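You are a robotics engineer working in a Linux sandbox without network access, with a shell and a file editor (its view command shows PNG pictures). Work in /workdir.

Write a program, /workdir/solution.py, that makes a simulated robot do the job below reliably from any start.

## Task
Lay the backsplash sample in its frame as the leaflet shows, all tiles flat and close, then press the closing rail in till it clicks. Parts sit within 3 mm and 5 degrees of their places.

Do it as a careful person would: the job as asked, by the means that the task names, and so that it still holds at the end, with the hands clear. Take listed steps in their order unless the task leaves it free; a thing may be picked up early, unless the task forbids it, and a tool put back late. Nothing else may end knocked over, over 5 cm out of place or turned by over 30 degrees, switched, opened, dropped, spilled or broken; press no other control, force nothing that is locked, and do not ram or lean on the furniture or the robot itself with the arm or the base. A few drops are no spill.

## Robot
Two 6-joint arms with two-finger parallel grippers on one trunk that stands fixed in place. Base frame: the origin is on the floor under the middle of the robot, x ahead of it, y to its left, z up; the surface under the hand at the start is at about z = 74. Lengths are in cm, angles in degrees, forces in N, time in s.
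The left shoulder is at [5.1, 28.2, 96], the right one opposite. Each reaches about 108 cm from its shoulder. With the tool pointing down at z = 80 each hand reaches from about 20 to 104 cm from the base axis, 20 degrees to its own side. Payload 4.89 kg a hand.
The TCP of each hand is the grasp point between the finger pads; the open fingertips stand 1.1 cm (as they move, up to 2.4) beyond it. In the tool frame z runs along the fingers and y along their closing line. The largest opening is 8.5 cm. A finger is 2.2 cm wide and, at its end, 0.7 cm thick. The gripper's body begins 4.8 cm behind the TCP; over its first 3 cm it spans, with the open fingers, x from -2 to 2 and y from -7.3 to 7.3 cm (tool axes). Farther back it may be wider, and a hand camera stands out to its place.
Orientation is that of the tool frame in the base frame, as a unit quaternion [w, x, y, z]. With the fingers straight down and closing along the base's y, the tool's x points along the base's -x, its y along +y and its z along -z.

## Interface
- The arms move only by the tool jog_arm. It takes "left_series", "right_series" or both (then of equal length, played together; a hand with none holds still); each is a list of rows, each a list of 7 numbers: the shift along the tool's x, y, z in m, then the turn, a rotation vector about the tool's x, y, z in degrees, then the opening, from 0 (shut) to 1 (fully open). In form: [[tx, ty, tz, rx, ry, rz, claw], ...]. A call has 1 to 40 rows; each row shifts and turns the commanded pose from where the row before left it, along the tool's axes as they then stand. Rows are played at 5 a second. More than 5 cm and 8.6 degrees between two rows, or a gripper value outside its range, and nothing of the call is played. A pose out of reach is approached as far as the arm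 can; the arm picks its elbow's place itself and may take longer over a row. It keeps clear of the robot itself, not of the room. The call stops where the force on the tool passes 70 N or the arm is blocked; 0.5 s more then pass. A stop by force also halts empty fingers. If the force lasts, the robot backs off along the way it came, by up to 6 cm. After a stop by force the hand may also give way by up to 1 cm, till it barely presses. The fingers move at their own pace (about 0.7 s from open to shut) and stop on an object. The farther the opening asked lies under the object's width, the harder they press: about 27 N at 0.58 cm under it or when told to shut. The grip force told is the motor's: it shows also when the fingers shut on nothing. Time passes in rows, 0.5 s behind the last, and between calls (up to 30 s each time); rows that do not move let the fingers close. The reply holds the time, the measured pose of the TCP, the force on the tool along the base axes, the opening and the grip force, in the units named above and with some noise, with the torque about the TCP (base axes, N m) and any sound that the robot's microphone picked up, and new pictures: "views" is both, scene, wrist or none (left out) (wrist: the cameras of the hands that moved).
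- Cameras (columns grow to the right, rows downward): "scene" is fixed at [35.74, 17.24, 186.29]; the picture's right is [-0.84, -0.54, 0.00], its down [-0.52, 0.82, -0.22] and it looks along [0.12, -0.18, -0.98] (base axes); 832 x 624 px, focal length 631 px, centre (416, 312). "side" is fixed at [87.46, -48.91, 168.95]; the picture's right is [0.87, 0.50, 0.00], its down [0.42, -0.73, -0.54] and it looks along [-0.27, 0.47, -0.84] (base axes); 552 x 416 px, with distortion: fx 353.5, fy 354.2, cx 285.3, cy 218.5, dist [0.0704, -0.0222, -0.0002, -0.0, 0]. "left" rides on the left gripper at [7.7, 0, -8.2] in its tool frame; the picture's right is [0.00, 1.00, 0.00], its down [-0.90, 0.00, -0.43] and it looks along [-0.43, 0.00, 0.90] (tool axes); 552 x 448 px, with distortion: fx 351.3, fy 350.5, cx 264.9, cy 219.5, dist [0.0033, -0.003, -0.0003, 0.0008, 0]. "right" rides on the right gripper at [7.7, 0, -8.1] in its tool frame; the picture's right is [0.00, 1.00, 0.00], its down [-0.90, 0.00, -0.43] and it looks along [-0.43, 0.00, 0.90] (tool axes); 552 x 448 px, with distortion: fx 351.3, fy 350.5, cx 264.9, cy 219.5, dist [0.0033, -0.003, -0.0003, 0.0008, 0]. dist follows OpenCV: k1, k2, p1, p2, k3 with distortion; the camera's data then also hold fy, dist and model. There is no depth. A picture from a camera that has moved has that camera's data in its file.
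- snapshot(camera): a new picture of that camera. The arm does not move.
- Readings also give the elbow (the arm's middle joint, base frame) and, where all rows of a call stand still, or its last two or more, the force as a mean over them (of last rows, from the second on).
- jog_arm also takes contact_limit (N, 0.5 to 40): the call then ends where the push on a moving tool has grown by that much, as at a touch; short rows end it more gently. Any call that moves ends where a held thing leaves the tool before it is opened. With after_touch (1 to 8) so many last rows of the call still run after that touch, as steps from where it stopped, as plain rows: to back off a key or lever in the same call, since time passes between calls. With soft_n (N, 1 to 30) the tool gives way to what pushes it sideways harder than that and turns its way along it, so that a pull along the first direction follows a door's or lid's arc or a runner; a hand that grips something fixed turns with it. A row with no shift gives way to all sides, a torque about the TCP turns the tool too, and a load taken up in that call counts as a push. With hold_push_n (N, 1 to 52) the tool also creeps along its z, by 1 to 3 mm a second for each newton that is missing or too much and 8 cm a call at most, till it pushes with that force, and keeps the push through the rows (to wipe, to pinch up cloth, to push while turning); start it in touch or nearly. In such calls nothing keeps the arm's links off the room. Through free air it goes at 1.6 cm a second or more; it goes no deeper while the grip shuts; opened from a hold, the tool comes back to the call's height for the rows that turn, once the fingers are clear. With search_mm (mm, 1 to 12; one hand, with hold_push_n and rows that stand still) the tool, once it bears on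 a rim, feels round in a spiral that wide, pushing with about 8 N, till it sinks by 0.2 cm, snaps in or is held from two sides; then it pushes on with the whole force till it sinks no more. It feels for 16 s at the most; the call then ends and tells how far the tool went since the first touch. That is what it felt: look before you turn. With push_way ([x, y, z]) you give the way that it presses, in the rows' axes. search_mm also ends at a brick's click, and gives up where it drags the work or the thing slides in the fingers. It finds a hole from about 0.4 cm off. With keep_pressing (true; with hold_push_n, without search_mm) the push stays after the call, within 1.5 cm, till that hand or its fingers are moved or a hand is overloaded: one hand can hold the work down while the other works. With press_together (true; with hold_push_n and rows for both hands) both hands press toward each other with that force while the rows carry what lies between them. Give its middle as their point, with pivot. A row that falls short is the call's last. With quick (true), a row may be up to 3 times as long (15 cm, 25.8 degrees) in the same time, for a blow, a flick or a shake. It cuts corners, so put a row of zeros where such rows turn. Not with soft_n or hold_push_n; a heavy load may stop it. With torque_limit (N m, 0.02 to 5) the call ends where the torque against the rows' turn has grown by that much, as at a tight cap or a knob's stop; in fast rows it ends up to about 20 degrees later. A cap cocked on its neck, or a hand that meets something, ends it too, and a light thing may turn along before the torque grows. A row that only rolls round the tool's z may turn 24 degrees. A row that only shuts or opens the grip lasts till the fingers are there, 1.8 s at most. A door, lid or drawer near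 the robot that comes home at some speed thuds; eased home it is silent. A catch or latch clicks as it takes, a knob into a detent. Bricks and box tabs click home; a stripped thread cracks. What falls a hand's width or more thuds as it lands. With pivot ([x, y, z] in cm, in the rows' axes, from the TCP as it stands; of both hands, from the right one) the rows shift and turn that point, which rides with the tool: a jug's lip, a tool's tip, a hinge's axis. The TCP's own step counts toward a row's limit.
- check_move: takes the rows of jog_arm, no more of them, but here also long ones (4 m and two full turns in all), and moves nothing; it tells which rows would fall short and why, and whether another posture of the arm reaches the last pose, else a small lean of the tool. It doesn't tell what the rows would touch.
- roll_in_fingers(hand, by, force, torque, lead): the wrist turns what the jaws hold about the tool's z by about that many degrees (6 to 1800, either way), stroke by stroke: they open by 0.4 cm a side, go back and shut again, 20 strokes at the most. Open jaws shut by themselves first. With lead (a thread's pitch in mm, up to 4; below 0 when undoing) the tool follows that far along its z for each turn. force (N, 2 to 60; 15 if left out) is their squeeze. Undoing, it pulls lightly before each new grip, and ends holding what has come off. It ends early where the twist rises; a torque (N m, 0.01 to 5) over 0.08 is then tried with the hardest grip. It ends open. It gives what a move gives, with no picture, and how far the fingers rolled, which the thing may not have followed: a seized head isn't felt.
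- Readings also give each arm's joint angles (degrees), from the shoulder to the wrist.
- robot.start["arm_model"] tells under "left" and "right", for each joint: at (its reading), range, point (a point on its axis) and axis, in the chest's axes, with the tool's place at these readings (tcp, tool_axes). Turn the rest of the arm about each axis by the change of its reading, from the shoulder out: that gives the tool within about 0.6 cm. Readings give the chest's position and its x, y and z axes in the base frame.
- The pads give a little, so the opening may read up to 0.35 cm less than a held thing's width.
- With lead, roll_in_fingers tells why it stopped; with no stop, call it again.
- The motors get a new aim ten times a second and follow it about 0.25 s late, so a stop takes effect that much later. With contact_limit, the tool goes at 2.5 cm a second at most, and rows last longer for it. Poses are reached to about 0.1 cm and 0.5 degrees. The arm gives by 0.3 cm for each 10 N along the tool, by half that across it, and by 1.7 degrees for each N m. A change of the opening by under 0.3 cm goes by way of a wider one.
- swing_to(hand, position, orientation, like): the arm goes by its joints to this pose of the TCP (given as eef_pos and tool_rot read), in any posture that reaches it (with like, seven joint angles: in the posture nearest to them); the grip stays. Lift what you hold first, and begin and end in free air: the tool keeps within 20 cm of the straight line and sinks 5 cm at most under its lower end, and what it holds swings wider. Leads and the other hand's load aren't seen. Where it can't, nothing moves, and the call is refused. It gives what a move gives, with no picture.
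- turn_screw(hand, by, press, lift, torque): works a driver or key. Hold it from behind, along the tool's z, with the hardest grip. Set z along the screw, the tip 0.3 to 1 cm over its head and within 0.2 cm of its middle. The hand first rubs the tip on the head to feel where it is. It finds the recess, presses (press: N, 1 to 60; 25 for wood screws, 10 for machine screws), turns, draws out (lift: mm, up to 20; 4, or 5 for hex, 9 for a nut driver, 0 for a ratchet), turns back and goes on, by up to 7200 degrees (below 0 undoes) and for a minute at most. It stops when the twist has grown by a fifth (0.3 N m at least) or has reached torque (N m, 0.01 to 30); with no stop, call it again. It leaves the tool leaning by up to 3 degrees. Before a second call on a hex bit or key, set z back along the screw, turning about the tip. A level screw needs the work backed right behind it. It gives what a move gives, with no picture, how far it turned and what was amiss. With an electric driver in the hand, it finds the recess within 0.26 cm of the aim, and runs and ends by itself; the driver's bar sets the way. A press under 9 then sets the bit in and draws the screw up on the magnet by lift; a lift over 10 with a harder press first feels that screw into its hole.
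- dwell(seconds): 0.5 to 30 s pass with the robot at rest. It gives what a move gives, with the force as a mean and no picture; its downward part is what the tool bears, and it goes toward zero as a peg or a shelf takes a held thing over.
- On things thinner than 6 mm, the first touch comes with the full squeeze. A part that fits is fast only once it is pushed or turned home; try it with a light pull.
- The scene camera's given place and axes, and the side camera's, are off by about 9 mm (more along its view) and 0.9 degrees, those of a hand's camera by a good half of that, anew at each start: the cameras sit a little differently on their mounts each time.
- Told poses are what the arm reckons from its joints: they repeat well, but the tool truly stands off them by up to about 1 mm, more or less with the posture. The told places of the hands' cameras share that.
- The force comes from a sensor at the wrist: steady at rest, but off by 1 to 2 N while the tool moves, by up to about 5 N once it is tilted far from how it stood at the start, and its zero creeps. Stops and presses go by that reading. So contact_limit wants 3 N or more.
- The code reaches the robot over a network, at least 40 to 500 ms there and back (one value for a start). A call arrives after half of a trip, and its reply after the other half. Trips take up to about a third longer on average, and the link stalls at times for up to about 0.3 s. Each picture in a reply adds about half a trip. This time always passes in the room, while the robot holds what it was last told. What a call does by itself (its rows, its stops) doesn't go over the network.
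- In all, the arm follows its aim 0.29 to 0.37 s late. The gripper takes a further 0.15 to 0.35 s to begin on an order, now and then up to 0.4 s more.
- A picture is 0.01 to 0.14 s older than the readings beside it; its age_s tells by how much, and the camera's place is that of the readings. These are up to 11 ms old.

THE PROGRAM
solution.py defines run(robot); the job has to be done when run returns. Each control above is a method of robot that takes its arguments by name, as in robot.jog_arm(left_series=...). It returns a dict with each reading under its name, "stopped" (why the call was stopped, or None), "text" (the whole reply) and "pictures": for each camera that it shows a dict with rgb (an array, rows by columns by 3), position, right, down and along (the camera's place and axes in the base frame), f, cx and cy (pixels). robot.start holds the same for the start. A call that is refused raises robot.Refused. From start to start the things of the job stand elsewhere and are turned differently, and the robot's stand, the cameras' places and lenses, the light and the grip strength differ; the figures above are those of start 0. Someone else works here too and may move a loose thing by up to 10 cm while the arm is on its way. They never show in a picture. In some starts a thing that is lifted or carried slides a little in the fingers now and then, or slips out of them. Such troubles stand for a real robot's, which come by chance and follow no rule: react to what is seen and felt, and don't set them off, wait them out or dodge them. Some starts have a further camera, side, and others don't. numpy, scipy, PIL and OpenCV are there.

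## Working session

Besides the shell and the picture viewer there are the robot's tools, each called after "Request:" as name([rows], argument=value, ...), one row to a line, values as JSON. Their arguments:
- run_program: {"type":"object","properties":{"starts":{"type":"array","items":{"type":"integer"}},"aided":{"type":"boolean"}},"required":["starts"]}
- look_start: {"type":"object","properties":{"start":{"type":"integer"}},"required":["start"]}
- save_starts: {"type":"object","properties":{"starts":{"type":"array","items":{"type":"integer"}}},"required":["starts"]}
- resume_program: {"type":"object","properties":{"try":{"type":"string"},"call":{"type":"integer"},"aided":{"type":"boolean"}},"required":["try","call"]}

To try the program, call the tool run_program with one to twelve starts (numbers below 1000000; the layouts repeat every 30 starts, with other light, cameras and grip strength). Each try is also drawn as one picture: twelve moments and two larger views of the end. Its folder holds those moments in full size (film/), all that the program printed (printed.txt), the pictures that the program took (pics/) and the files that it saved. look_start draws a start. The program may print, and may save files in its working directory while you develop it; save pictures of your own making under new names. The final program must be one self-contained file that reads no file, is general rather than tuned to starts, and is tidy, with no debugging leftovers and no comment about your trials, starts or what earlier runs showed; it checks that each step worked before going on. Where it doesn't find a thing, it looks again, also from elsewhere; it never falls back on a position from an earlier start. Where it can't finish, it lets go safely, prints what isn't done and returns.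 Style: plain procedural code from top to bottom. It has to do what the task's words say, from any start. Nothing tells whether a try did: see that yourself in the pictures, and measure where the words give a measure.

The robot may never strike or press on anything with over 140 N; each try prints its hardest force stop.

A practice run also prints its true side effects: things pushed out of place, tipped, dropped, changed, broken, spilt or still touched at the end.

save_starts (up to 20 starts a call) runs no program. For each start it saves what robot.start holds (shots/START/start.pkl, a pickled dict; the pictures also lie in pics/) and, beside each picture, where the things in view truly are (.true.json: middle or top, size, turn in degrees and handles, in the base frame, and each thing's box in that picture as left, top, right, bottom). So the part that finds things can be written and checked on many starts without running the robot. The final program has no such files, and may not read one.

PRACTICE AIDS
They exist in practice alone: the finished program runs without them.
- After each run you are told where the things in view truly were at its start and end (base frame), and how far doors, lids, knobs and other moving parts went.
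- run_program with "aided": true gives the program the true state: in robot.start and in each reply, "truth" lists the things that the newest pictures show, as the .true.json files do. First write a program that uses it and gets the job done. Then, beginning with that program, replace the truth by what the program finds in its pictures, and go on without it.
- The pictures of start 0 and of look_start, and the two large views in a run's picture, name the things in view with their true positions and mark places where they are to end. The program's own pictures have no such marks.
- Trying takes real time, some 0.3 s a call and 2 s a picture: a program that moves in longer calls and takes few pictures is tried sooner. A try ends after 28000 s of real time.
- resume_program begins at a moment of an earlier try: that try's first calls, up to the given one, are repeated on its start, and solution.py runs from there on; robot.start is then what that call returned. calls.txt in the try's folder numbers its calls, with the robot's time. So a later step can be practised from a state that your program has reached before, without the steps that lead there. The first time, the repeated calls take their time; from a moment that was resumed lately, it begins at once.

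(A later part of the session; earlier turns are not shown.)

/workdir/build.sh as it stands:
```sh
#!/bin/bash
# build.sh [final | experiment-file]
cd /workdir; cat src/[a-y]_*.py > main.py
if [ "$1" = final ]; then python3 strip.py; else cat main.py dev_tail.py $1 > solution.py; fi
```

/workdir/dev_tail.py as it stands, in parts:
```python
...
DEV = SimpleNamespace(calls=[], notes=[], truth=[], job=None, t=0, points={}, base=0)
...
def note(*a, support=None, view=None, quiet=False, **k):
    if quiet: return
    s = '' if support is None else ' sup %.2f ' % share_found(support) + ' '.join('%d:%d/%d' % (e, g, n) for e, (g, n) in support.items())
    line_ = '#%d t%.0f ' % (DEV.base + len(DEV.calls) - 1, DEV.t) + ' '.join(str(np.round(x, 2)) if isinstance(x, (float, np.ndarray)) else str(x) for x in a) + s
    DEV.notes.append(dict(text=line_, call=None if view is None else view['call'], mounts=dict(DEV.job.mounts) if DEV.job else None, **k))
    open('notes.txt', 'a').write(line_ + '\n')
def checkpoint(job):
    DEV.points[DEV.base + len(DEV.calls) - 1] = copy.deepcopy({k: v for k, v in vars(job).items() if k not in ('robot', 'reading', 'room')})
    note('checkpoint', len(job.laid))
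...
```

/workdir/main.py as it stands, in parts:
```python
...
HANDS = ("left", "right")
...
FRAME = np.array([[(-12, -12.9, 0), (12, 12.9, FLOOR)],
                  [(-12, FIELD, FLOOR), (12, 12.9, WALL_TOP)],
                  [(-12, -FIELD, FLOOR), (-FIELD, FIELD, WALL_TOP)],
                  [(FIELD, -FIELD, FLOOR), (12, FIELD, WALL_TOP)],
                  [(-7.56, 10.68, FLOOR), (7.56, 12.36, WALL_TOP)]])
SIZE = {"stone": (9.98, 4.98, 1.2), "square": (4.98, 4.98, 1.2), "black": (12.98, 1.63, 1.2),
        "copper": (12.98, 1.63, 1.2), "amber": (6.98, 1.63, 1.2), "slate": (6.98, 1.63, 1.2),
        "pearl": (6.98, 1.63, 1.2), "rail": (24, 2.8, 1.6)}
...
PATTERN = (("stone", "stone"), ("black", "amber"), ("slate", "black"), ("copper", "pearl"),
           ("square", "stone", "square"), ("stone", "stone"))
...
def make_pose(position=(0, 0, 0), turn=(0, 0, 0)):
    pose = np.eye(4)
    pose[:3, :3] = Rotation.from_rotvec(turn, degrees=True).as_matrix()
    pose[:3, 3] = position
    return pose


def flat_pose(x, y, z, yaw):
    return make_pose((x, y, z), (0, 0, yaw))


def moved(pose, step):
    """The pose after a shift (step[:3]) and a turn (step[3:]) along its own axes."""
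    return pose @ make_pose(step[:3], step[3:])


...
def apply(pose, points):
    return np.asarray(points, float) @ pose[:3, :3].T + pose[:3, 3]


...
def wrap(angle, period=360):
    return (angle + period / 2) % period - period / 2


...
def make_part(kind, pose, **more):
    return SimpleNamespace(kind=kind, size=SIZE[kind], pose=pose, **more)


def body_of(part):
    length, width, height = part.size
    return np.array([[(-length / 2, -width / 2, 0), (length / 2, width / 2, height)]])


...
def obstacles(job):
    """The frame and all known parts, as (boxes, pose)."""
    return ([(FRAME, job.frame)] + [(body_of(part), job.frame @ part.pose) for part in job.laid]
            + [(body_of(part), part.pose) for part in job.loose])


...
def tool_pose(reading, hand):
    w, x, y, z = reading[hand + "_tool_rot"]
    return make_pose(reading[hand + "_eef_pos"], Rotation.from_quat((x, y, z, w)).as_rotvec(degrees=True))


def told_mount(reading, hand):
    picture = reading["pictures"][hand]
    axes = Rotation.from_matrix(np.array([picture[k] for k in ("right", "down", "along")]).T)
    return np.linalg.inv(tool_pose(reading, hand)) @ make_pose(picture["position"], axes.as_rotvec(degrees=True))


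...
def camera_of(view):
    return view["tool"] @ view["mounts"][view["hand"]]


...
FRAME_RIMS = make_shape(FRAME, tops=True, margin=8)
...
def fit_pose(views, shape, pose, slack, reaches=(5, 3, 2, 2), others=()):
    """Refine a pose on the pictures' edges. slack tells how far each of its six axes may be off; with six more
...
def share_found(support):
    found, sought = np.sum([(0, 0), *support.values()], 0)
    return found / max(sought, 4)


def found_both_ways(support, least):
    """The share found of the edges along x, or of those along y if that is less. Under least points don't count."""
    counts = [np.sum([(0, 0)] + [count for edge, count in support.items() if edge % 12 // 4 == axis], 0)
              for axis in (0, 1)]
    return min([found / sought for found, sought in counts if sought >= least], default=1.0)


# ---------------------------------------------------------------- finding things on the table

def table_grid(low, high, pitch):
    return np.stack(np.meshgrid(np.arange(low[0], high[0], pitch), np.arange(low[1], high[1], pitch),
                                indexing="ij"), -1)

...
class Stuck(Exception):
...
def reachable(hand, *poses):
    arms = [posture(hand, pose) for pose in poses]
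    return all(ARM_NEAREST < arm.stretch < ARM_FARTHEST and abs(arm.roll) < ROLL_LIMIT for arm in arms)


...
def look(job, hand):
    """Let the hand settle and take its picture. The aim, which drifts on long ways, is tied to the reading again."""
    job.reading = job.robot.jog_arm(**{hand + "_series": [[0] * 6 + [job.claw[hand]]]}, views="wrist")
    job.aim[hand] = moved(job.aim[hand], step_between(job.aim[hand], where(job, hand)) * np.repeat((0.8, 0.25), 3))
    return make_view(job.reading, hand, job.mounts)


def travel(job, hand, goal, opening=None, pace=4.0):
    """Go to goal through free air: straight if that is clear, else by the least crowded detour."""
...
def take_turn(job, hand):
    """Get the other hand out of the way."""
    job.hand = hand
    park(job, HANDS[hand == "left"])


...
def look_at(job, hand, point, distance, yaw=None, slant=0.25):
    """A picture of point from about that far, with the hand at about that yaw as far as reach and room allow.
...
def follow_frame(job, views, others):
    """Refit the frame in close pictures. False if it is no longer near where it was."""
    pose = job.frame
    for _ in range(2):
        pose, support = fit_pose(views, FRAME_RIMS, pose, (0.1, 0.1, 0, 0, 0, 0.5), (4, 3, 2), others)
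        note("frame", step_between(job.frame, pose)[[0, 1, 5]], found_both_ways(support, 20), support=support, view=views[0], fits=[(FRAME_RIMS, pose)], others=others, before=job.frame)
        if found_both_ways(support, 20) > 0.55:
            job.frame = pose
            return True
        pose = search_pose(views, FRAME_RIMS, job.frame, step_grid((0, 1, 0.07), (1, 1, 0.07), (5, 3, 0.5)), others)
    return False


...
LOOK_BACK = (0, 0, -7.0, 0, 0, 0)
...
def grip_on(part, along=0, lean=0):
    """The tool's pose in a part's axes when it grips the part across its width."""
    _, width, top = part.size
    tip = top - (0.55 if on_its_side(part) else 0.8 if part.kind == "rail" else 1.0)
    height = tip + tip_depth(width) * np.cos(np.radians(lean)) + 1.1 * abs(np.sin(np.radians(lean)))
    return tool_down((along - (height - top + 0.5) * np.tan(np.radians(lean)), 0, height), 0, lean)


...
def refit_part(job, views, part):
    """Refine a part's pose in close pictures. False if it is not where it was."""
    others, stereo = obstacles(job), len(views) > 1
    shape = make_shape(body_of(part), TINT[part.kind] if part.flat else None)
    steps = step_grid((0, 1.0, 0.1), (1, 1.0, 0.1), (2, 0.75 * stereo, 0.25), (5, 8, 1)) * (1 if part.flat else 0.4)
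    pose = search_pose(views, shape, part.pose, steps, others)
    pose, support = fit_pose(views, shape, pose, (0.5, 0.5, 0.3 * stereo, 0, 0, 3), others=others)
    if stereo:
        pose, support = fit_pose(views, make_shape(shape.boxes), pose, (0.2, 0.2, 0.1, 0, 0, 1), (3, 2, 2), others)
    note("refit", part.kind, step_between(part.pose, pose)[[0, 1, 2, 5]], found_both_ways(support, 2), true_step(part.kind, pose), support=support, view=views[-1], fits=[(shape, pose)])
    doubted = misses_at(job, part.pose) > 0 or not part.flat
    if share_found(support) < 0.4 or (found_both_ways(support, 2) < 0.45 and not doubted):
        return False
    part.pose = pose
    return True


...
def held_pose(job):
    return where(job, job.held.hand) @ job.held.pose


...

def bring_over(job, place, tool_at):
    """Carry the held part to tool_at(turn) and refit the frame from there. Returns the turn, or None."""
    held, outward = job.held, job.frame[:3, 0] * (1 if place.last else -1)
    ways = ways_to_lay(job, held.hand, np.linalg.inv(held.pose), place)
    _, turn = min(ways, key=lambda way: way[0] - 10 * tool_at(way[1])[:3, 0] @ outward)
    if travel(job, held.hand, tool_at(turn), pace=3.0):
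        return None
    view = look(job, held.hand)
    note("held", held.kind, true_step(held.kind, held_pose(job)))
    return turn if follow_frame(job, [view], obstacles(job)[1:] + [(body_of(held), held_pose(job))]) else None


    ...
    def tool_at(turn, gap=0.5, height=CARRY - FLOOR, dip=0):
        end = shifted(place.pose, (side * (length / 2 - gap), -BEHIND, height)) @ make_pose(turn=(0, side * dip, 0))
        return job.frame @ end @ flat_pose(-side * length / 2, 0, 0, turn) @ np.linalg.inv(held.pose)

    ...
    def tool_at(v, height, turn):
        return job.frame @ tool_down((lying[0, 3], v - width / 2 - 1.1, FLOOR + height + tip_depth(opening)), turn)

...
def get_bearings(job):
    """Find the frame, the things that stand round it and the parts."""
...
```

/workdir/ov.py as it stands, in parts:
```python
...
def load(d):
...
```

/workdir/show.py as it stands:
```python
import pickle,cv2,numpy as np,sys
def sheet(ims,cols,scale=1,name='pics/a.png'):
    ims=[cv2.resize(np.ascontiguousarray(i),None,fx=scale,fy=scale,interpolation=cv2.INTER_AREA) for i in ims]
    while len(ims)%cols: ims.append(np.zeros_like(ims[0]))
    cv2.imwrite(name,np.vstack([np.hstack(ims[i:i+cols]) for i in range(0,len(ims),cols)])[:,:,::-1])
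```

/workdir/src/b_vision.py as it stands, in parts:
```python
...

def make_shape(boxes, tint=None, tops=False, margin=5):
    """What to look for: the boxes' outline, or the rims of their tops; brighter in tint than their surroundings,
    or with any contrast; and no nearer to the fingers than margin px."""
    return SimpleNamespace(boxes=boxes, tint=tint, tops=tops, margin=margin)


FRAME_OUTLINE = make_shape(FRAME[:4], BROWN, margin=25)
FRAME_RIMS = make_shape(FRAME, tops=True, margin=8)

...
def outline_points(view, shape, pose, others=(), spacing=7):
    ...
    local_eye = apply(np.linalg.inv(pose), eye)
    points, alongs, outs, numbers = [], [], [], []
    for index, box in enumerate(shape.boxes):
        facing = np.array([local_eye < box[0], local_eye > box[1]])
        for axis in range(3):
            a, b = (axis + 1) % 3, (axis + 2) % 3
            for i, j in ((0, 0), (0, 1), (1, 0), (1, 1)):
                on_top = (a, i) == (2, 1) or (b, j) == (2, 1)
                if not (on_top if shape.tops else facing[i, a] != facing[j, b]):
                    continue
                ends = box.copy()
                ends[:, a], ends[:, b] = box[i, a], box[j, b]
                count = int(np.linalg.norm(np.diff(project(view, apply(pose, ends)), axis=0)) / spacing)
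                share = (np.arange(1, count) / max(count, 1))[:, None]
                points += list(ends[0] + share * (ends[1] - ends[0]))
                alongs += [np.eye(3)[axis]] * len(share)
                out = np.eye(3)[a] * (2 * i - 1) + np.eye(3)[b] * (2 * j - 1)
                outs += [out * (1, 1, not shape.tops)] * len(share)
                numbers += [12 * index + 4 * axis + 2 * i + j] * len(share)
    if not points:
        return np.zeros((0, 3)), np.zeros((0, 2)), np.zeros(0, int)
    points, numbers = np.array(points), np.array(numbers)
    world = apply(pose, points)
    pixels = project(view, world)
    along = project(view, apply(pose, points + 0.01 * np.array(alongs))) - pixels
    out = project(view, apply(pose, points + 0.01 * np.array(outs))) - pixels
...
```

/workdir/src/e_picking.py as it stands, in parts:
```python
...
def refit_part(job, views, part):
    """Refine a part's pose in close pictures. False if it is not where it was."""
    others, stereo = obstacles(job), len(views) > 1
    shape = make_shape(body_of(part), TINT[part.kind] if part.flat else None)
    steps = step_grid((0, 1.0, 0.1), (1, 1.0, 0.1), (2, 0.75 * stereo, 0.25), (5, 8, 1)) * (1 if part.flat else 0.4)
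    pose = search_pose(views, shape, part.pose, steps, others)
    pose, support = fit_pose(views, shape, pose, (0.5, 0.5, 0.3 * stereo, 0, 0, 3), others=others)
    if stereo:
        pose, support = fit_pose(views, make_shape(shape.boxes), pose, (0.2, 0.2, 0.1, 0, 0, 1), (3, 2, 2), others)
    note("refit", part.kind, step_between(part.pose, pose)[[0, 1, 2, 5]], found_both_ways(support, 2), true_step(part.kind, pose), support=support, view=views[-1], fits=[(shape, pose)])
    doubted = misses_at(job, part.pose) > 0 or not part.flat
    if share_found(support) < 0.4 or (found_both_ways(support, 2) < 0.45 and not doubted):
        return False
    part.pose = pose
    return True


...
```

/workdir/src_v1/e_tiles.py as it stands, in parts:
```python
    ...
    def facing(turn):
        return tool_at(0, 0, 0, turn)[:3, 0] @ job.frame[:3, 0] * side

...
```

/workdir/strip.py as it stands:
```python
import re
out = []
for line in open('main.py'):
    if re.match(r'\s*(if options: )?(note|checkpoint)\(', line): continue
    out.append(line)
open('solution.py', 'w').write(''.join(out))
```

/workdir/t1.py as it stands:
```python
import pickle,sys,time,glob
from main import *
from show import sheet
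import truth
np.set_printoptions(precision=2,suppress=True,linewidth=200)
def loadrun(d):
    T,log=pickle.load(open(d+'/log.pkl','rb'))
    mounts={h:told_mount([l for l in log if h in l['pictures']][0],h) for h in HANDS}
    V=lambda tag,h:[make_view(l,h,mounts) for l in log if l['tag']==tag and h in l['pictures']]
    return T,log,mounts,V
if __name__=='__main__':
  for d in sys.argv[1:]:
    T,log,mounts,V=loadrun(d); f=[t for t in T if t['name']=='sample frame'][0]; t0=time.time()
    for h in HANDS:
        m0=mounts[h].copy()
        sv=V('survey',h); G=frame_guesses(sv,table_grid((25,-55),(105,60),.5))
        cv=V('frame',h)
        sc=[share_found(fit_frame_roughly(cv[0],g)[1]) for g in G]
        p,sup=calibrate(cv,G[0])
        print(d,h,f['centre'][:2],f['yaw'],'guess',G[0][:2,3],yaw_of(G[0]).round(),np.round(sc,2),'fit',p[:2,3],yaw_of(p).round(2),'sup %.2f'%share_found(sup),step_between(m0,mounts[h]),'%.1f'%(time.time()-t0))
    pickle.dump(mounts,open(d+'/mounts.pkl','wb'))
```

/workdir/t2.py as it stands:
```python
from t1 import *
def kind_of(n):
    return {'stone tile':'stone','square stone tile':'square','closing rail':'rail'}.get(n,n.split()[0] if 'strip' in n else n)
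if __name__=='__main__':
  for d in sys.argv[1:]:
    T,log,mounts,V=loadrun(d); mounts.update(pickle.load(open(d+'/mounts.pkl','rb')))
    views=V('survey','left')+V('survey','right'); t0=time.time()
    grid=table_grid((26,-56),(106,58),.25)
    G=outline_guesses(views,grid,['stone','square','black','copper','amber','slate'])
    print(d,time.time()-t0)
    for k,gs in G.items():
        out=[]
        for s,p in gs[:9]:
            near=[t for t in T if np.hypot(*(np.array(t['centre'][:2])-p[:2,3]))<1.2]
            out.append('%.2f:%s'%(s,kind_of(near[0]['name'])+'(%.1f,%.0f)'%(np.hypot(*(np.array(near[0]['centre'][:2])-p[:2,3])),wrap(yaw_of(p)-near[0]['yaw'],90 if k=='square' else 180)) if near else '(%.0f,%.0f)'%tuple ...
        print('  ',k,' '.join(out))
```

View /workdir/pics/a.png

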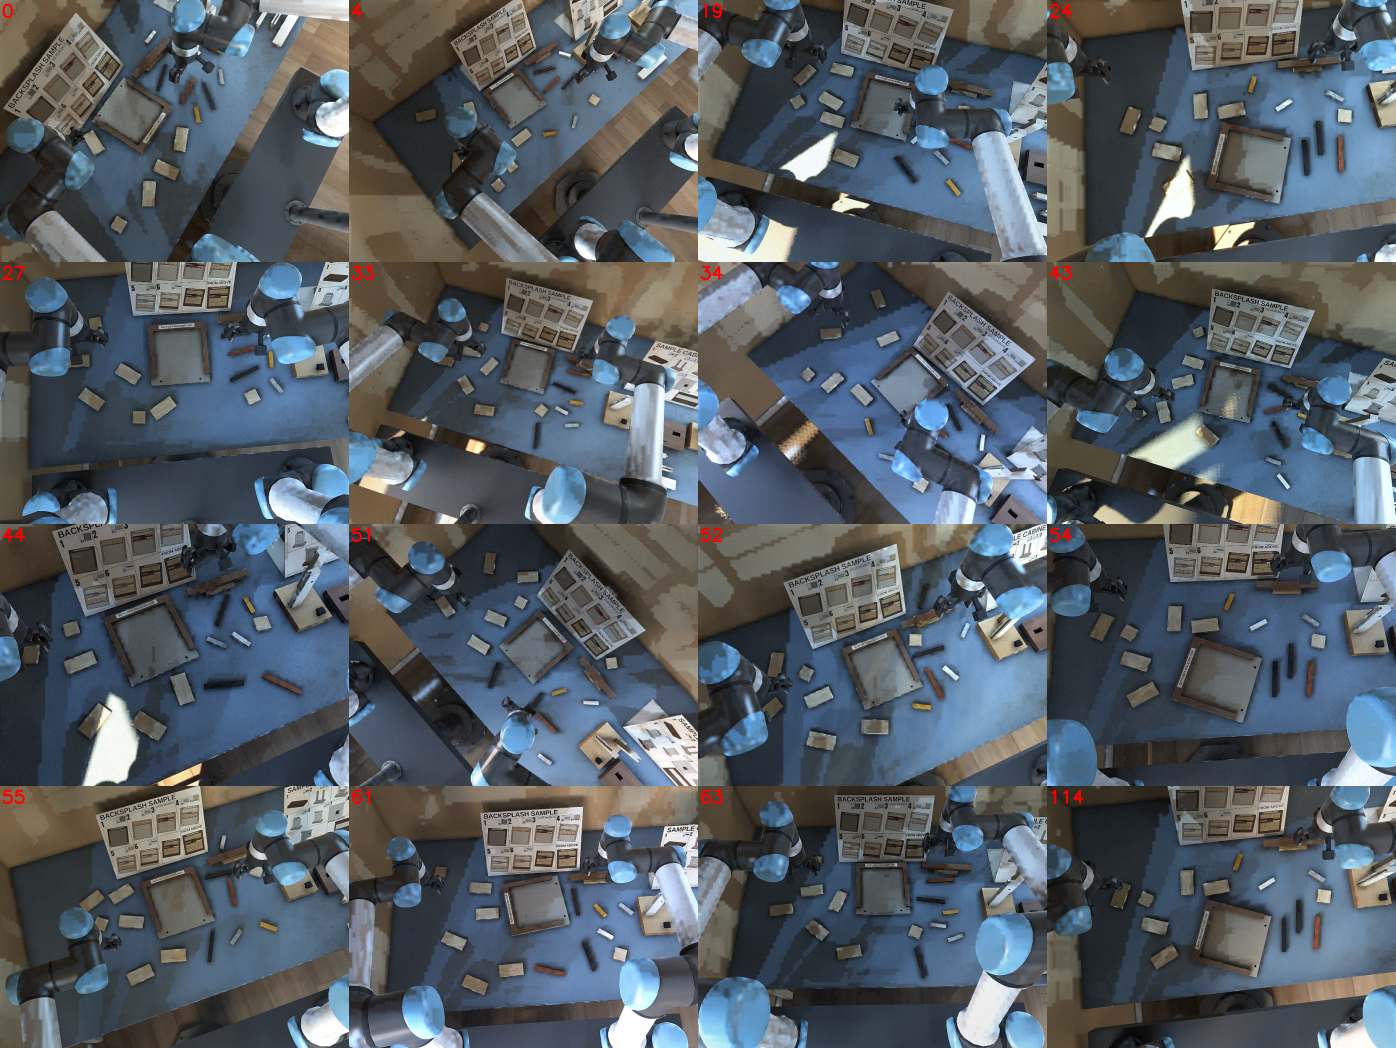

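```bash
cd /workdir && ls runs/020_start1 runs/020_start1/film | head -40; tail -3 runs/020_start1/calls.txt | cut -c1-200; cat > err.py <<'E'
"""err.py RUN : final errors from the aided log"""
import sys,glob,pickle
from main import *
from t2 import kind_of
np.set_printoptions(precision=2,suppress=True,linewidth=200)
def nominal():
    out=[];v=10
    for row in PATTERN:
        w=5 if SIZE[row[0]][1]>2 else 5/3; u=-10
        for k in row: l=round(SIZE[k][0]); out.append((k,u+l/2,v-w/2)); u+=l
        v-=w
    return out+[('rail',0,-11.5)]
def errors(T):
    f=[t for t in T if t['name']=='sample frame'][-1]; F=np.linalg.inv(flat_pose(*f['centre'][:2],74,f['yaw'])); E=[]
    for k,u,v in nominal():
        c=[(apply(F,t['centre'])-(u,v,2.0 if k!='rail' else 1.8),wrap(t['yaw']-f['yaw'],90 if k=='square' else 180)) for t in T if kind_of(t['name'])==k]
        if not c: E.append([9]*4); continue
        e,y=min(c,key=lambda c:np.linalg.norm(c[0])); E.append(np.r_[e,y])
    return np.array(E)
if __name__=='__main__':
  for d in sorted(glob.glob('runs/'+sys.argv[1]+'*')):
    calls,notes,_=pickle.load(open(d+'/log.pkl','rb'))
    T=[c['truth'] for c in calls if any(t['name']=='sample frame' for t in c.get('truth',[]))][-1]
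    E=errors(T); print(d,'\n u',E[:13,0],'\n v',E[:13,1])
E
python3 err.py 020
```

```text
runs/020_start1:
calls.txt
film
film.png
log.pkl
notes.txt
pics
points.pkl
printed.txt
solution.py

runs/020_start1/film:
00_0s.png
01_22s.png
02_45s.png
03_85s.png
04_144s.png
05_179s.png
06_229s.png
07_288s.png
08_363s.png
09_503s.png
10_626s.png
11_760s.png
352 755.3 s jog_arm
353 756.7 s jog_arm
354 759.9 s jog_arm
runs/020_start1 
 u [-0.11 -0.11 -0.05  0.05 -0.01  0.   -0.01  0.   -0.02 -0.14 -0.06 -0.09  0.01] 
 v [-0.02 -0.01  0.07  0.06  0.03  0.14  0.06  0.17  0.02  0.1   0.14  0.04  0.03]
runs/020_start20 
 u [-0.    0.01  0.07  0.09  0.05  0.07 -0.06  0.06  0.01 -0.08  0.04 -0.02 -0.11] 
 v [0.05 0.07 0.16 0.08 0.17 0.09 0.18 0.11 0.2  0.19 0.09 0.13 0.15]
runs/020_start24 
 u [-0.1  -0.18 -0.02 -0.02 -0.03 -0.02 -0.11 -0.   -0.01 -0.07 -0.16 -0.04 -5.07] 
 v [ 0.04  0.06  0.02  0.07  0.04  0.09  0.08  0.17  0.   -0.01  0.07 -0.04  4.99]
runs/020_start28 
 u [-0.07 -0.17 -0.03 -0.02 -0.06  0.05  0.02  0.02 -0.04 -0.04 -0.14 -0.03 -0.03] 
 v [-0.01  0.12  0.1   0.12  0.11  0.14  0.13  0.15  0.03  0.1   0.17  0.09  0.11]
runs/020_start4 
 u [-0.04 -0.12 -0.11  0.02 -0.1   0.02 -0.08 -0.05 -0.16 -0.13 -0.22 -0.2  -0.17] 
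 v [0.07 0.06 0.09 0.1  0.15 0.15 0.22 0.12 0.26 0.08 0.1  0.12 0.12]
runs/020_start6 
 u [-0.01  0.    0.02  0.13 -0.07  0.04 -0.05  0.06 -0.03 -0.12 -0.11 -0.09 -0.08] 
 v [0.07 0.05 0.12 0.09 0.15 0.12 0.15 0.12 0.19 0.2  0.11 0.26 0.13]
```

```bash
cd /workdir && python3 ov.py 020_start1,020_start24,020_start4,020_start6 'frame \[.*\] 0\.(4|50|5 )|refit slate' 3 .85
```

```text
(no output)
```

View /workdir/pics/a.png

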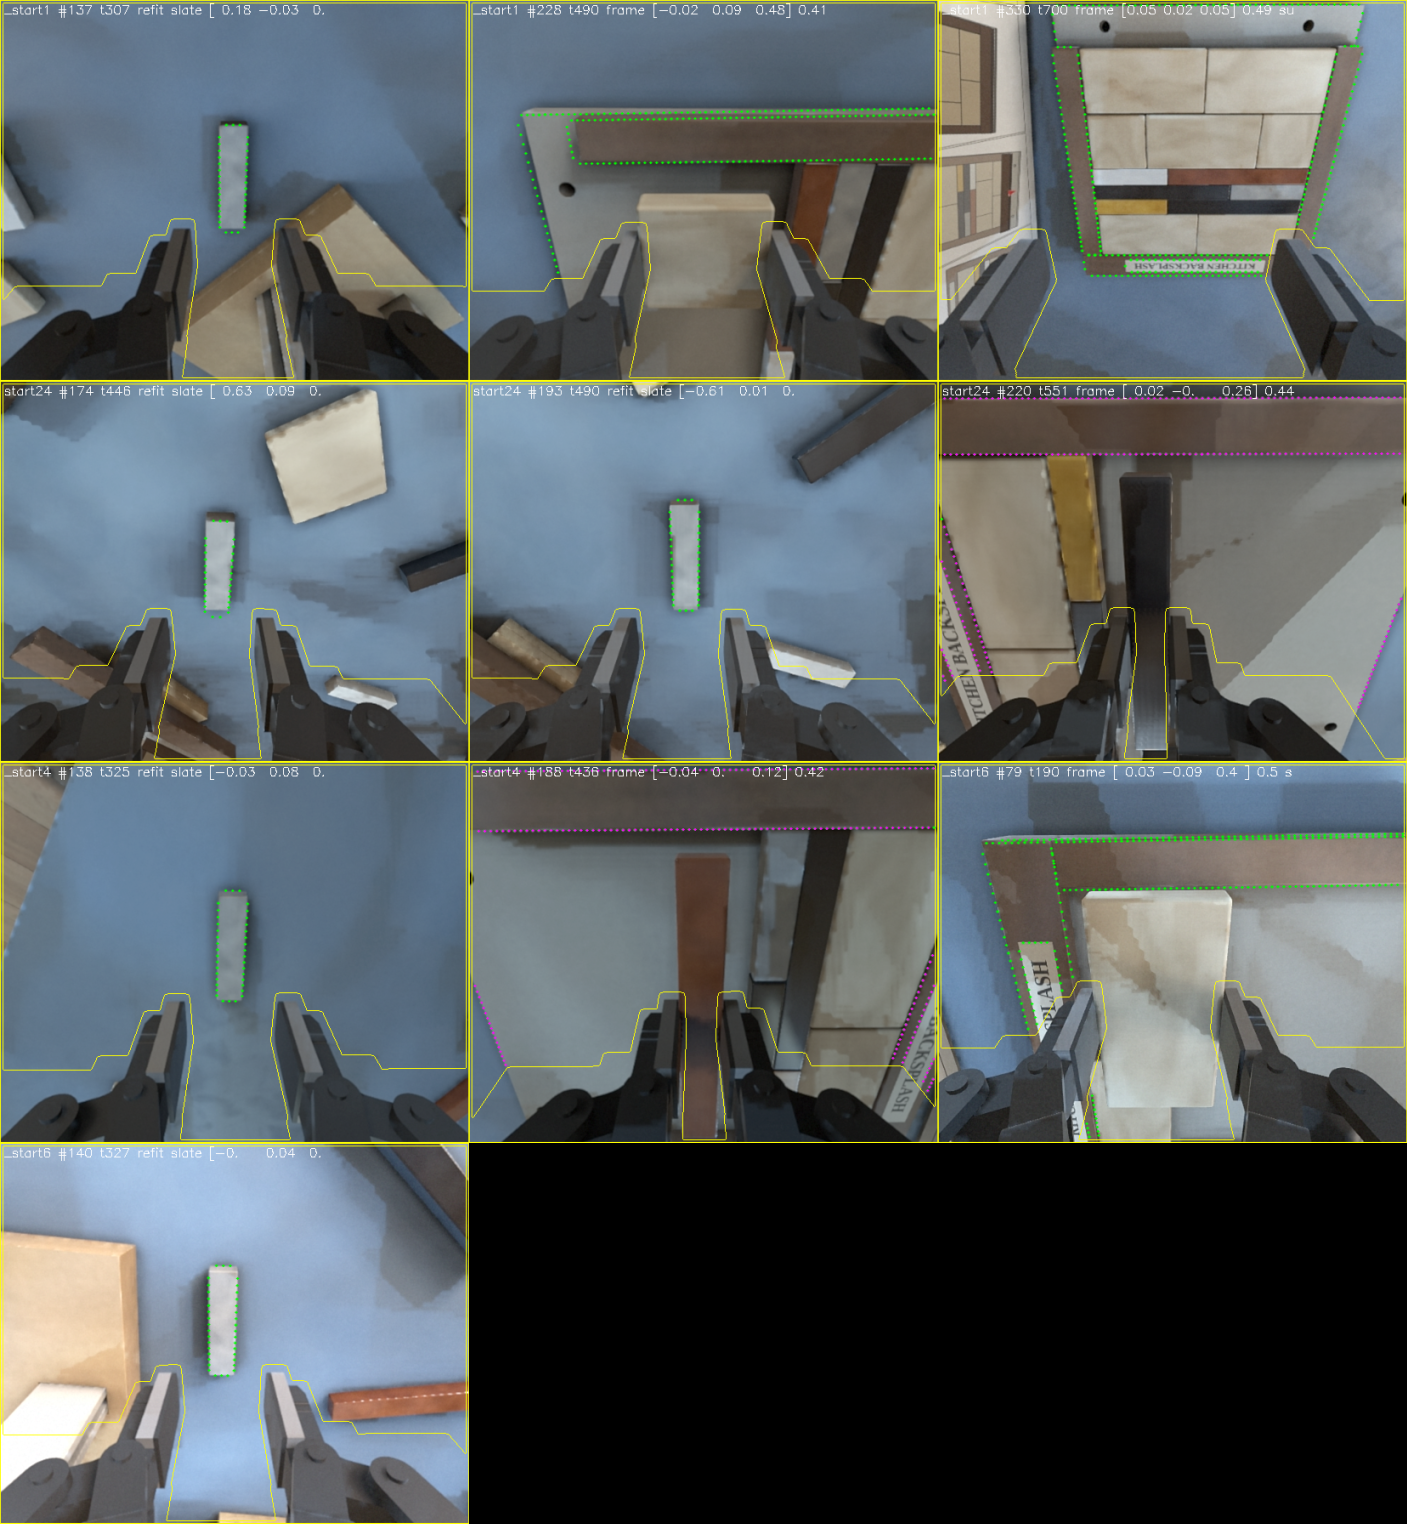

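```bash
cd /workdir && cat > t31.py <<'E'
"""refit variants on logged pictures"""
from ov import *
from t2 import kind_of
import main, os
main.note=lambda *a,**k:None; main.true_step=lambda *a:''
def cases():
    C=[]
    for d in sorted(glob.glob('runs/015*')+glob.glob('runs/02*')):
        calls,notes,T,view=load(d)
        for n in notes:
            w=n['text'].split()
            if w[2]!='refit' or w[3]=='rail' or 'true' not in n['text']: continue
            s=[float(x) for x in re.findall(r'-?\d+\.?\d*',n['text'].split(w[3],1)[1])][:4]
            pose=n['fits'][0][1]; prior=pose@np.linalg.inv(make_pose(s[:3],(0,0,s[3])))
            t=min([t for t in calls[n['call']]['truth'] if kind_of(t['name'])==w[3]],key=lambda t:np.linalg.norm(pose[:3,3]-t['centre']))
            if np.linalg.norm((pose[:3,3]-t['centre'])[:2])>2 or pose[2,3]>74.1: continue
            v=view(n['call'],n['mounts']); del v['rgb']
            C.append((d[5:]+' '+w[0],w[3],prior,t,v))
    return C
if __name__=='__main__':
    C=cases(); print(len(C)); R=[]; rng=np.random.default_rng(0)
    for name,kind,prior,t,v in C:
        job=SimpleNamespace(frame=flat_pose(0,0,0,0),laid=[],loose=[],missed=[])
        part=make_part(kind,prior,flat=True); N={}
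        main.note=lambda *a,**k:N.update(k)
        ok=refit_part(job,[v],part); pose=N['fits'][0][1]
        e=(t['centre']-pose[:3,3])@pose[:3,:3]; e0=(t['centre']-prior[:3,3])@pose[:3,:3]
        R.append((e[0],e[1],e0[0],e0[1],found_both_ways(N['support'],2),share_found(N['support'])))
        if abs(e[0])>.24 or abs(e[1])>.15 or not ok: print(name,kind,ok,np.array(R[-1]))
        for dx in (-2.2,2.2):
            part=make_part(kind,moved(prior,(dx,0,0,0,0,0)),flat=True)
            if refit_part(job,[v],part) and np.linalg.norm((t['centre']-part.pose[:3,3])[:2])>.6: R[-1]=R[-1]; print('FP',kind,end=' ')
    R=np.array(R); print('\nmean',R.mean(0),'sd',R.std(0),'min',R.min(0))
E
python3 t31.py
```

```text
109
015_start27 #126 amber True [-0.07 -0.16 -0.18 -0.17  0.53  0.61]
020_start1 #137 slate True [-0.32  0.02 -0.14 -0.    0.5   0.92]
FP stone 020_start24 #174 slate True [-0.7  -0.11 -0.07  0.01  0.6   0.9 ]
020_start24 #231 black True [-0.4  -0.01 -0.07  0.07  0.66  0.67]
FP black 
mean [-0.05 -0.01 -0.01  0.    0.82  0.9 ] sd [0.1  0.06 0.13 0.12 0.19 0.14] min [-0.7  -0.16 -0.63 -0.2   0.46  0.52]
```

```bash
cd /workdir && cat > sub.py <<'E'
def sub(f, a, b):
    s = open('/workdir/src/'+f).read(); assert s.count(a) == 1, (f, a, s.count(a)); open('/workdir/src/'+f, 'w').write(s.replace(a, b))
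E
python3 - <<'E'
from sub import sub
sub('b_vision.py', '''def make_shape(boxes, tint=None, tops=False, margin=5):
    """What to look for: the boxes' outline, or the rims of their tops; brighter in tint than their surroundings,
    or with any contrast; and no nearer to the fingers than margin px."""
    return SimpleNamespace(boxes=boxes, tint=tint, tops=tops, margin=margin)
''', '''def make_shape(boxes, tint=None, outline=True, rims=False, margin=5):
    """What to look for: the boxes' outline, the rims of their tops, or both; brighter in tint than their
    surroundings, or with any contrast; and no nearer to the fingers than margin px."""
    return SimpleNamespace(boxes=boxes, tint=tint, outline=outline, rims=rims, margin=margin)
''')
sub('b_vision.py', 'make_shape(FRAME, tops=True, margin=8)', 'make_shape(FRAME, outline=False, rims=True, margin=8)')
sub('b_vision.py', '''                if not (on_top if shape.tops else facing[i, a] != facing[j, b]):''', '''                if not ((shape.rims and on_top) or (shape.outline and facing[i, a] != facing[j, b])):''')
sub('b_vision.py', 'out * (1, 1, not shape.tops)', 'out * (1, 1, not on_top)')
sub('e_picking.py', 'TINT[part.kind] if part.flat else None)', 'TINT[part.kind] if part.flat else None, rims=not stereo)')
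E
./build.sh && python3 t31.py
```

```text
109
015_start27 #97 black False [ 0.02 -0.1   0.2  -0.01  0.44  0.57]
015_start27 #126 amber True [-0.07 -0.16 -0.18 -0.17  0.53  0.56]
015_start27 #168 black False [-0.01 -0.09  0.15 -0.16  0.44  0.71]
020_start1 #159 black False [-0.04  0.04 -0.16  0.4   0.44  0.53]
020_start1 #180 copper False [-0.03 -0.03  0.14 -0.12  0.44  0.9 ]
020_start1 #289 stone False [-0.01  0.1  -0.04  0.09  0.3   0.69]
020_start20 #109 black False [-0.   -0.    0.14 -0.08  0.4   0.76]
020_start20 #259 stone False [ 0.08 -0.06 -0.06  0.04  0.33  0.7 ]
FP stone 020_start24 #214 black False [-0.01  0.02  0.02 -0.1   0.44  0.58]
020_start24 #231 black False [-0.08 -0.01 -0.07  0.07  0.44  0.62]
020_start28 #97 black False [-0.07  0.07  0.04  0.18  0.36  0.55]
020_start28 #160 black False [-0.04 -0.01  0.04  0.16  0.4   0.59]
020_start4 #161 black False [-0.02  0.07 -0.09  0.06  0.4   0.69]
020_start4 #199 copper False [ 0.07 -0.02  0.   -0.1   0.4   0.88]
FP black 
mean [ 0.   -0.01 -0.01  0.    0.78  0.88] sd [0.05 0.06 0.13 0.12 0.22 0.15] min [-0.11 -0.16 -0.63 -0.2   0.3   0.52]
```

```bash
cd /workdir && cat > t32.py <<'E'
from t31 import *
def best_edges(support, least):
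    return min([max([g/n for e,(g,n) in support.items() if e%12//4==a and n>=least],default=1) for a in (0,1)])
def q(x): return np.percentile(x,[0,1,5,25,50,75,95,99,100])
C=cases(); A=[];B=[]; N={}
main.note=lambda *a,**k:N.update(k)
for name,kind,prior,t,v in C:
    for dx in (0,-2.2,2.2,-4,4):
        job=SimpleNamespace(frame=flat_pose(0,0,0,0),laid=[],loose=[],missed=[])
        refit_part(job,[v],make_part(kind,moved(prior,(dx,0,0,0,0,0)),flat=True)); s=N['support']
        (B if dx else A).append((found_both_ways(s,2),best_edges(s,2),share_found(s)))
for k in range(3): print('part',k,q(np.array(A)[:,k]),q(np.array(B)[:,k]))
A=[];B=[]; rng=np.random.default_rng(1)
for d in sorted(glob.glob('runs/020*')):
    calls,notes,T,view=load(d); seen=set()
    for n in notes:
        if n['text'].split()[2]!='frame' or n['call'] in seen: continue
        seen.add(n['call']); v=view(n['call'],n['mounts'])
        if camera_of(v)[2,3]>104 and 'fallen' in ''.join(m['text'] for m in notes if m['text'].split()[0]==n['text'].split()[0]): continue
        if camera_of(v)[2,3]>112: continue
        for k in range(2):
            sh=np.zeros(6); 
            if k: sh[rng.integers(2)]=rng.choice([-1,1])*rng.uniform(.5,5)
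            G=moved(n['before'],sh); O=[(b,G@np.linalg.inv(n['before'])@p) for b,p in n['others'][:-1]]+n['others'][-1:]
            p,s=fit_pose([v],FRAME_RIMS,G,(0.1,0.1,0,0,0,0.5),(4,3,2),O)
            (B if k else A).append((found_both_ways(s,20),best_edges(s,8),share_found(s)))
print(len(A))
for k in range(3): print('frame',k,q(np.array(A)[:,k]),q(np.array(B)[:,k]))
E
python3 t32.py
```

```text
part 0 [0.3  0.33 0.4  0.6  0.85 1.   1.   1.   1.  ] [0.   0.   0.   0.   0.   0.   0.22 0.33 0.67]
part 1 [0.78 0.88 0.96 1.   1.   1.   1.   1.   1.  ] [0.   0.   0.   0.   0.   0.   0.34 0.67 0.7 ]
part 2 [0.52 0.53 0.56 0.8  0.94 1.   1.   1.   1.  ] [0.01 0.04 0.12 0.32 0.43 0.5  0.7  0.77 0.81]
169
frame 0 [0.41 0.43 0.51 0.7  0.82 0.91 0.98 1.   1.  ] [0.   0.   0.   0.04 0.14 0.35 0.66 1.   1.  ]
frame 1 [0.4  0.66 0.79 1.   1.   1.   1.   1.   1.  ] [0.   0.   0.   0.07 0.35 0.93 1.   1.   1.  ]
frame 2 [0.   0.28 0.64 0.8  0.88 0.94 0.98 1.   1.  ] [0.   0.   0.17 0.37 0.49 0.59 0.75 0.88 0.93]
```

```bash
cd /workdir && python3 - <<'E'
from sub import sub
sub('b_vision.py', '''    return min([found / sought for found, sought in counts if sought >= least], default=1.0)
''', '''    return min([found / sought for found, sought in counts if sought >= least], default=1.0)


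def best_both_ways(support):
    """The share found of the best edge along x, or of the best along y if that is less."""
    return min(max([found / sought for edge, (found, sought) in support.items()
                    if edge % 12 // 4 == axis and sought >= 2], default=1.0) for axis in (0, 1))
''')
sub('e_picking.py', '(found_both_ways(support, 2) < 0.45 and not doubted)', '(best_both_ways(support) < 0.6 and not doubted)')
sub('e_picking.py', 'found_both_ways(support, 2), true_step', 'best_both_ways(support), true_step')
sub('d_finding.py', 'if found_both_ways(support, 20) > 0.55:', 'if found_both_ways(support, 20) > 0.48:')
sub('f_laying.py', '''def bring_over(job, place, tool_at):
    """Carry the held part to tool_at(turn) and refit the frame from there. Returns the turn, or None."""''', '''def bring_over(job, place, tool_at, attempt):
    """Carry the held part to tool_at(turn) and refit the frame from there. Returns the turn, or None. At a later
    attempt the frame has just been seen whole, so a poor picture from this close is no reason to stop."""''')
sub('f_laying.py', '''    return turn if follow_frame(job, [view], obstacles(job)[1:] + [(body_of(held), held_pose(job))]) else None''', '''    seen = follow_frame(job, [view], obstacles(job)[1:] + [(body_of(held), held_pose(job))])
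    return turn if seen or attempt > 0 else None''')
import re
s=open('src/f_laying.py').read(); open('src/f_laying.py','w').write(s.replace('bring_over(job, place, tool_at)','bring_over(job, place, tool_at, attempt)'))
E
./build.sh; grep -n "bring_over" main.py
```

```text
1209:def bring_over(job, place, tool_at, attempt):
1244:    turn = bring_over(job, place, tool_at, attempt)
1361:    turn = bring_over(job, place, tool_at, attempt)
```

Request:
save_starts(starts=[200,201,202,203,204,205,206,207,208,209,210,211,212,213,214,215,216,217,218,219])

```text
shots/200: start.pkl, pics/000_scene.true.json, pics/000_right.true.json, pics/000_left.true.json, pics/000_side.true.json
shots/201: start.pkl, pics/000_scene.true.json, pics/000_right.true.json, pics/000_left.true.json, pics/000_side.true.json
shots/202: start.pkl, pics/000_scene.true.json, pics/000_right.true.json, pics/000_left.true.json, pics/000_side.true.json
shots/203: start.pkl, pics/000_scene.true.json, pics/000_right.true.json, pics/000_left.true.json, pics/000_side.true.json
shots/204: start.pkl, pics/000_scene.true.json, pics/000_right.true.json, pics/000_left.true.json, pics/000_side.true.json
shots/205: start.pkl, pics/000_scene.true.json, pics/000_right.true.json, pics/000_left.true.json, pics/000_side.true.json
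shots/206: start.pkl, pics/000_scene.true.json, pics/000_right.true.json, pics/000_left.true.json, pics/000_side.true.json
shots/207: start.pkl, pics/000_scene.true.json, pics/000_right.true.json, pics/000_left.true.json, pics/000_side.true.json
shots/208: start.pkl, pics/000_scene.true.json, pics/000_right.true.json, pics/000_left.true.json, pics/000_side.true.json
shots/209: start.pkl, pics/000_scene.true.json, pics/000_right.true.json, pics/000_left.true.json, pics/000_side.true.json
shots/210: start.pkl, pics/000_scene.true.json, pics/000_right.true.json, pics/000_left.true.json, pics/000_side.true.json
shots/211: start.pkl, pics/000_scene.true.json, pics/000_right.true.json, pics/000_left.true.json, pics/000_side.true.json
shots/212: start.pkl, pics/000_scene.true.json, pics/000_right.true.json, pics/000_left.true.json, pics/000_side.true.json
shots/213: start.pkl, pics/000_scene.true.json, pics/000_right.true.json, pics/000_left.true.json, pics/000_side.true.json
shots/214: start.pkl, pics/000_scene.true.json, pics/000_right.true.json, pics/000_left.true.json, pics/000_side.true.json
shots/215: start.pkl, pics/000_scene.true.json, pics/000_right.true.json, pics/000_left.true.json, pics/000_side.true.json
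shots/216: start.pkl, pics/000_scene.true.json, pics/000_right.true.json, pics/000_left.true.json, pics/000_side.true.json
shots/217: start.pkl, pics/000_scene.true.json, pics/000_right.true.json, pics/000_left.true.json, pics/000_side.true.json
shots/218: start.pkl, pics/000_scene.true.json, pics/000_right.true.json, pics/000_left.true.json, pics/000_side.true.json
shots/219: start.pkl, pics/000_scene.true.json, pics/000_right.true.json, pics/000_left.true.json, pics/000_side.true.json
```

Request:
save_starts(starts=[220,221,222,223,224,225,226,227,228,229,230,231,232,233,234,235,236,237,238,239])

```text
shots/220: start.pkl, pics/000_scene.true.json, pics/000_right.true.json, pics/000_left.true.json, pics/000_side.true.json
shots/221: start.pkl, pics/000_scene.true.json, pics/000_right.true.json, pics/000_left.true.json, pics/000_side.true.json
shots/222: start.pkl, pics/000_scene.true.json, pics/000_right.true.json, pics/000_left.true.json, pics/000_side.true.json
shots/223: start.pkl, pics/000_scene.true.json, pics/000_right.true.json, pics/000_left.true.json, pics/000_side.true.json
shots/224: start.pkl, pics/000_scene.true.json, pics/000_right.true.json, pics/000_left.true.json, pics/000_side.true.json
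shots/225: start.pkl, pics/000_scene.true.json, pics/000_right.true.json, pics/000_left.true.json, pics/000_side.true.json
shots/226: start.pkl, pics/000_scene.true.json, pics/000_right.true.json, pics/000_left.true.json, pics/000_side.true.json
shots/227: start.pkl, pics/000_scene.true.json, pics/000_right.true.json, pics/000_left.true.json, pics/000_side.true.json
shots/228: start.pkl, pics/000_scene.true.json, pics/000_right.true.json, pics/000_left.true.json, pics/000_side.true.json
shots/229: start.pkl, pics/000_scene.true.json, pics/000_right.true.json, pics/000_left.true.json, pics/000_side.true.json
shots/230: start.pkl, pics/000_scene.true.json, pics/000_right.true.json, pics/000_left.true.json, pics/000_side.true.json
shots/231: start.pkl, pics/000_scene.true.json, pics/000_right.true.json, pics/000_left.true.json, pics/000_side.true.json
shots/232: start.pkl, pics/000_scene.true.json, pics/000_right.true.json, pics/000_left.true.json, pics/000_side.true.json
shots/233: start.pkl, pics/000_scene.true.json, pics/000_right.true.json, pics/000_left.true.json, pics/000_side.true.json
shots/234: start.pkl, pics/000_scene.true.json, pics/000_right.true.json, pics/000_left.true.json, pics/000_side.true.json
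shots/235: start.pkl, pics/000_scene.true.json, pics/000_right.true.json, pics/000_left.true.json, pics/000_side.true.json
shots/236: start.pkl, pics/000_scene.true.json, pics/000_right.true.json, pics/000_left.true.json, pics/000_side.true.json
shots/237: start.pkl, pics/000_scene.true.json, pics/000_right.true.json, pics/000_left.true.json, pics/000_side.true.json
shots/238: start.pkl, pics/000_scene.true.json, pics/000_right.true.json, pics/000_left.true.json, pics/000_side.true.json
shots/239: start.pkl, pics/000_scene.true.json, pics/000_right.true.json, pics/000_left.true.json, pics/000_side.true.json
```

```bash
cd /workdir && cat > t30.py <<'E'
import glob,json,cv2,numpy as np,sys
from show import sheet
ims=[]
for d in sorted(glob.glob('shots/*'),key=lambda d:int(d.split('/')[1])):
    if int(d[6:])<int(sys.argv[1]): continue
    f=glob.glob(d+'/pics/*scene.png')[0]; im=cv2.imread(f); c=json.load(open(f[:-4]+'.json'))
    X,Y=np.meshgrid(np.arange(28,75,.25),np.arange(-35,55,.25),indexing='ij'); P=np.dstack([X,Y,74+0*X])-c['position']
    z=P@c['along']; top=cv2.remap(im,(P@c['right']/z*c['f']+c['cx']).astype('f'),(P@c['down']/z*c['f']+c['cy']).astype('f'),cv2.INTER_LINEAR)[::-1,::-1].copy()
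    warm=(top[...,1]>215)&(top[...,2]>=top[...,0].astype(int)-2)
    sat=cv2.morphologyEx(warm.astype(np.uint8),cv2.MORPH_OPEN,np.ones((9,9)))
    if sat.sum()>150:
        print(d,sat.sum(),end='; '); im=top[:,:,::-1].copy(); cv2.putText(im,d[6:],(4,20),0,.7,(255,0,0),2); ims.append(im)
sheet(ims[:24],4,.95)
E
python3 t30.py 0
```

```text
shots/31 221; shots/43 3277; shots/44 3322; shots/201 481; shots/205 1477; shots/210 3686; shots/213 512; shots/231 737; shots/232 4499; 
```

View /workdir/pics/a.png

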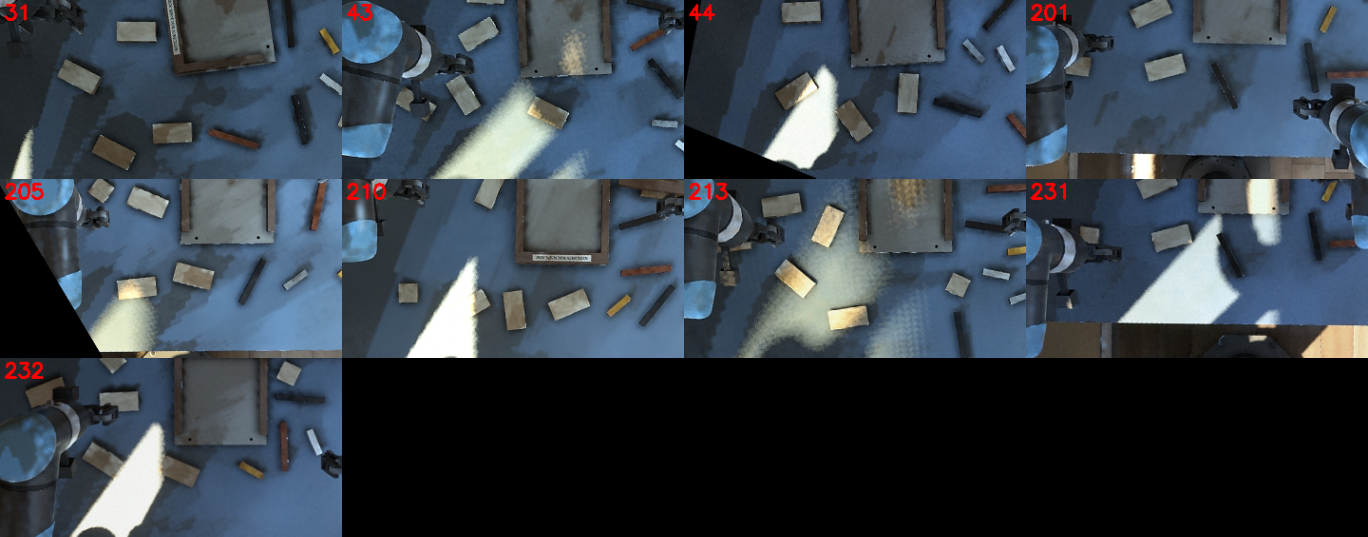

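```bash
cd /workdir && cat > x5.py <<'E'

def experiment(robot):
    start = robot.start
    job = SimpleNamespace(robot=robot, reading=start, hand=None, held=None, frame=None, room=None, holder=None,
                          loose=[], laid=[], missed=[], sounds=[], aim={hand: tool_pose(start, hand) for hand in HANDS},
                          claw={hand: 1.0 for hand in HANDS}, mounts={hand: told_mount(start, hand) for hand in HANDS})
    get_bearings(job); checkpoint(job)
    print('known', len(job.loose))
    take_turn(job, 'left')
    T = [t for t in DEV.truth if kind_of(t['name']) in SIZE and t['centre'][0] < 50 and t['centre'][1] > 0 and t['centre'][1] < 36]
    for t in T[:3]:
        kind = kind_of(t['name']); pose = flat_pose(*t['centre'][:2], 74, t['yaw'])
        views = [look_at(job, job.hand, pose[:3, 3], 31, yaw, 0.3) for yaw in (-120, 0, 120)]
        for turn in (0, 180):
            goal = moved(pose @ flat_pose(0, 0, 0, turn) @ grip_on(make_part(kind, pose)), LOOK_BACK)
            if reachable('left', goal): travel(job, 'left', goal, SIZE[kind][1] + 2); views.append(look(job, 'left'))
        note('glare', kind, pose[:2, 3], glare=(kind, pose, [v['call'] for v in views], list(job.loose), job.frame))
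E
./build.sh x5.py
```

```text
(no output)
```

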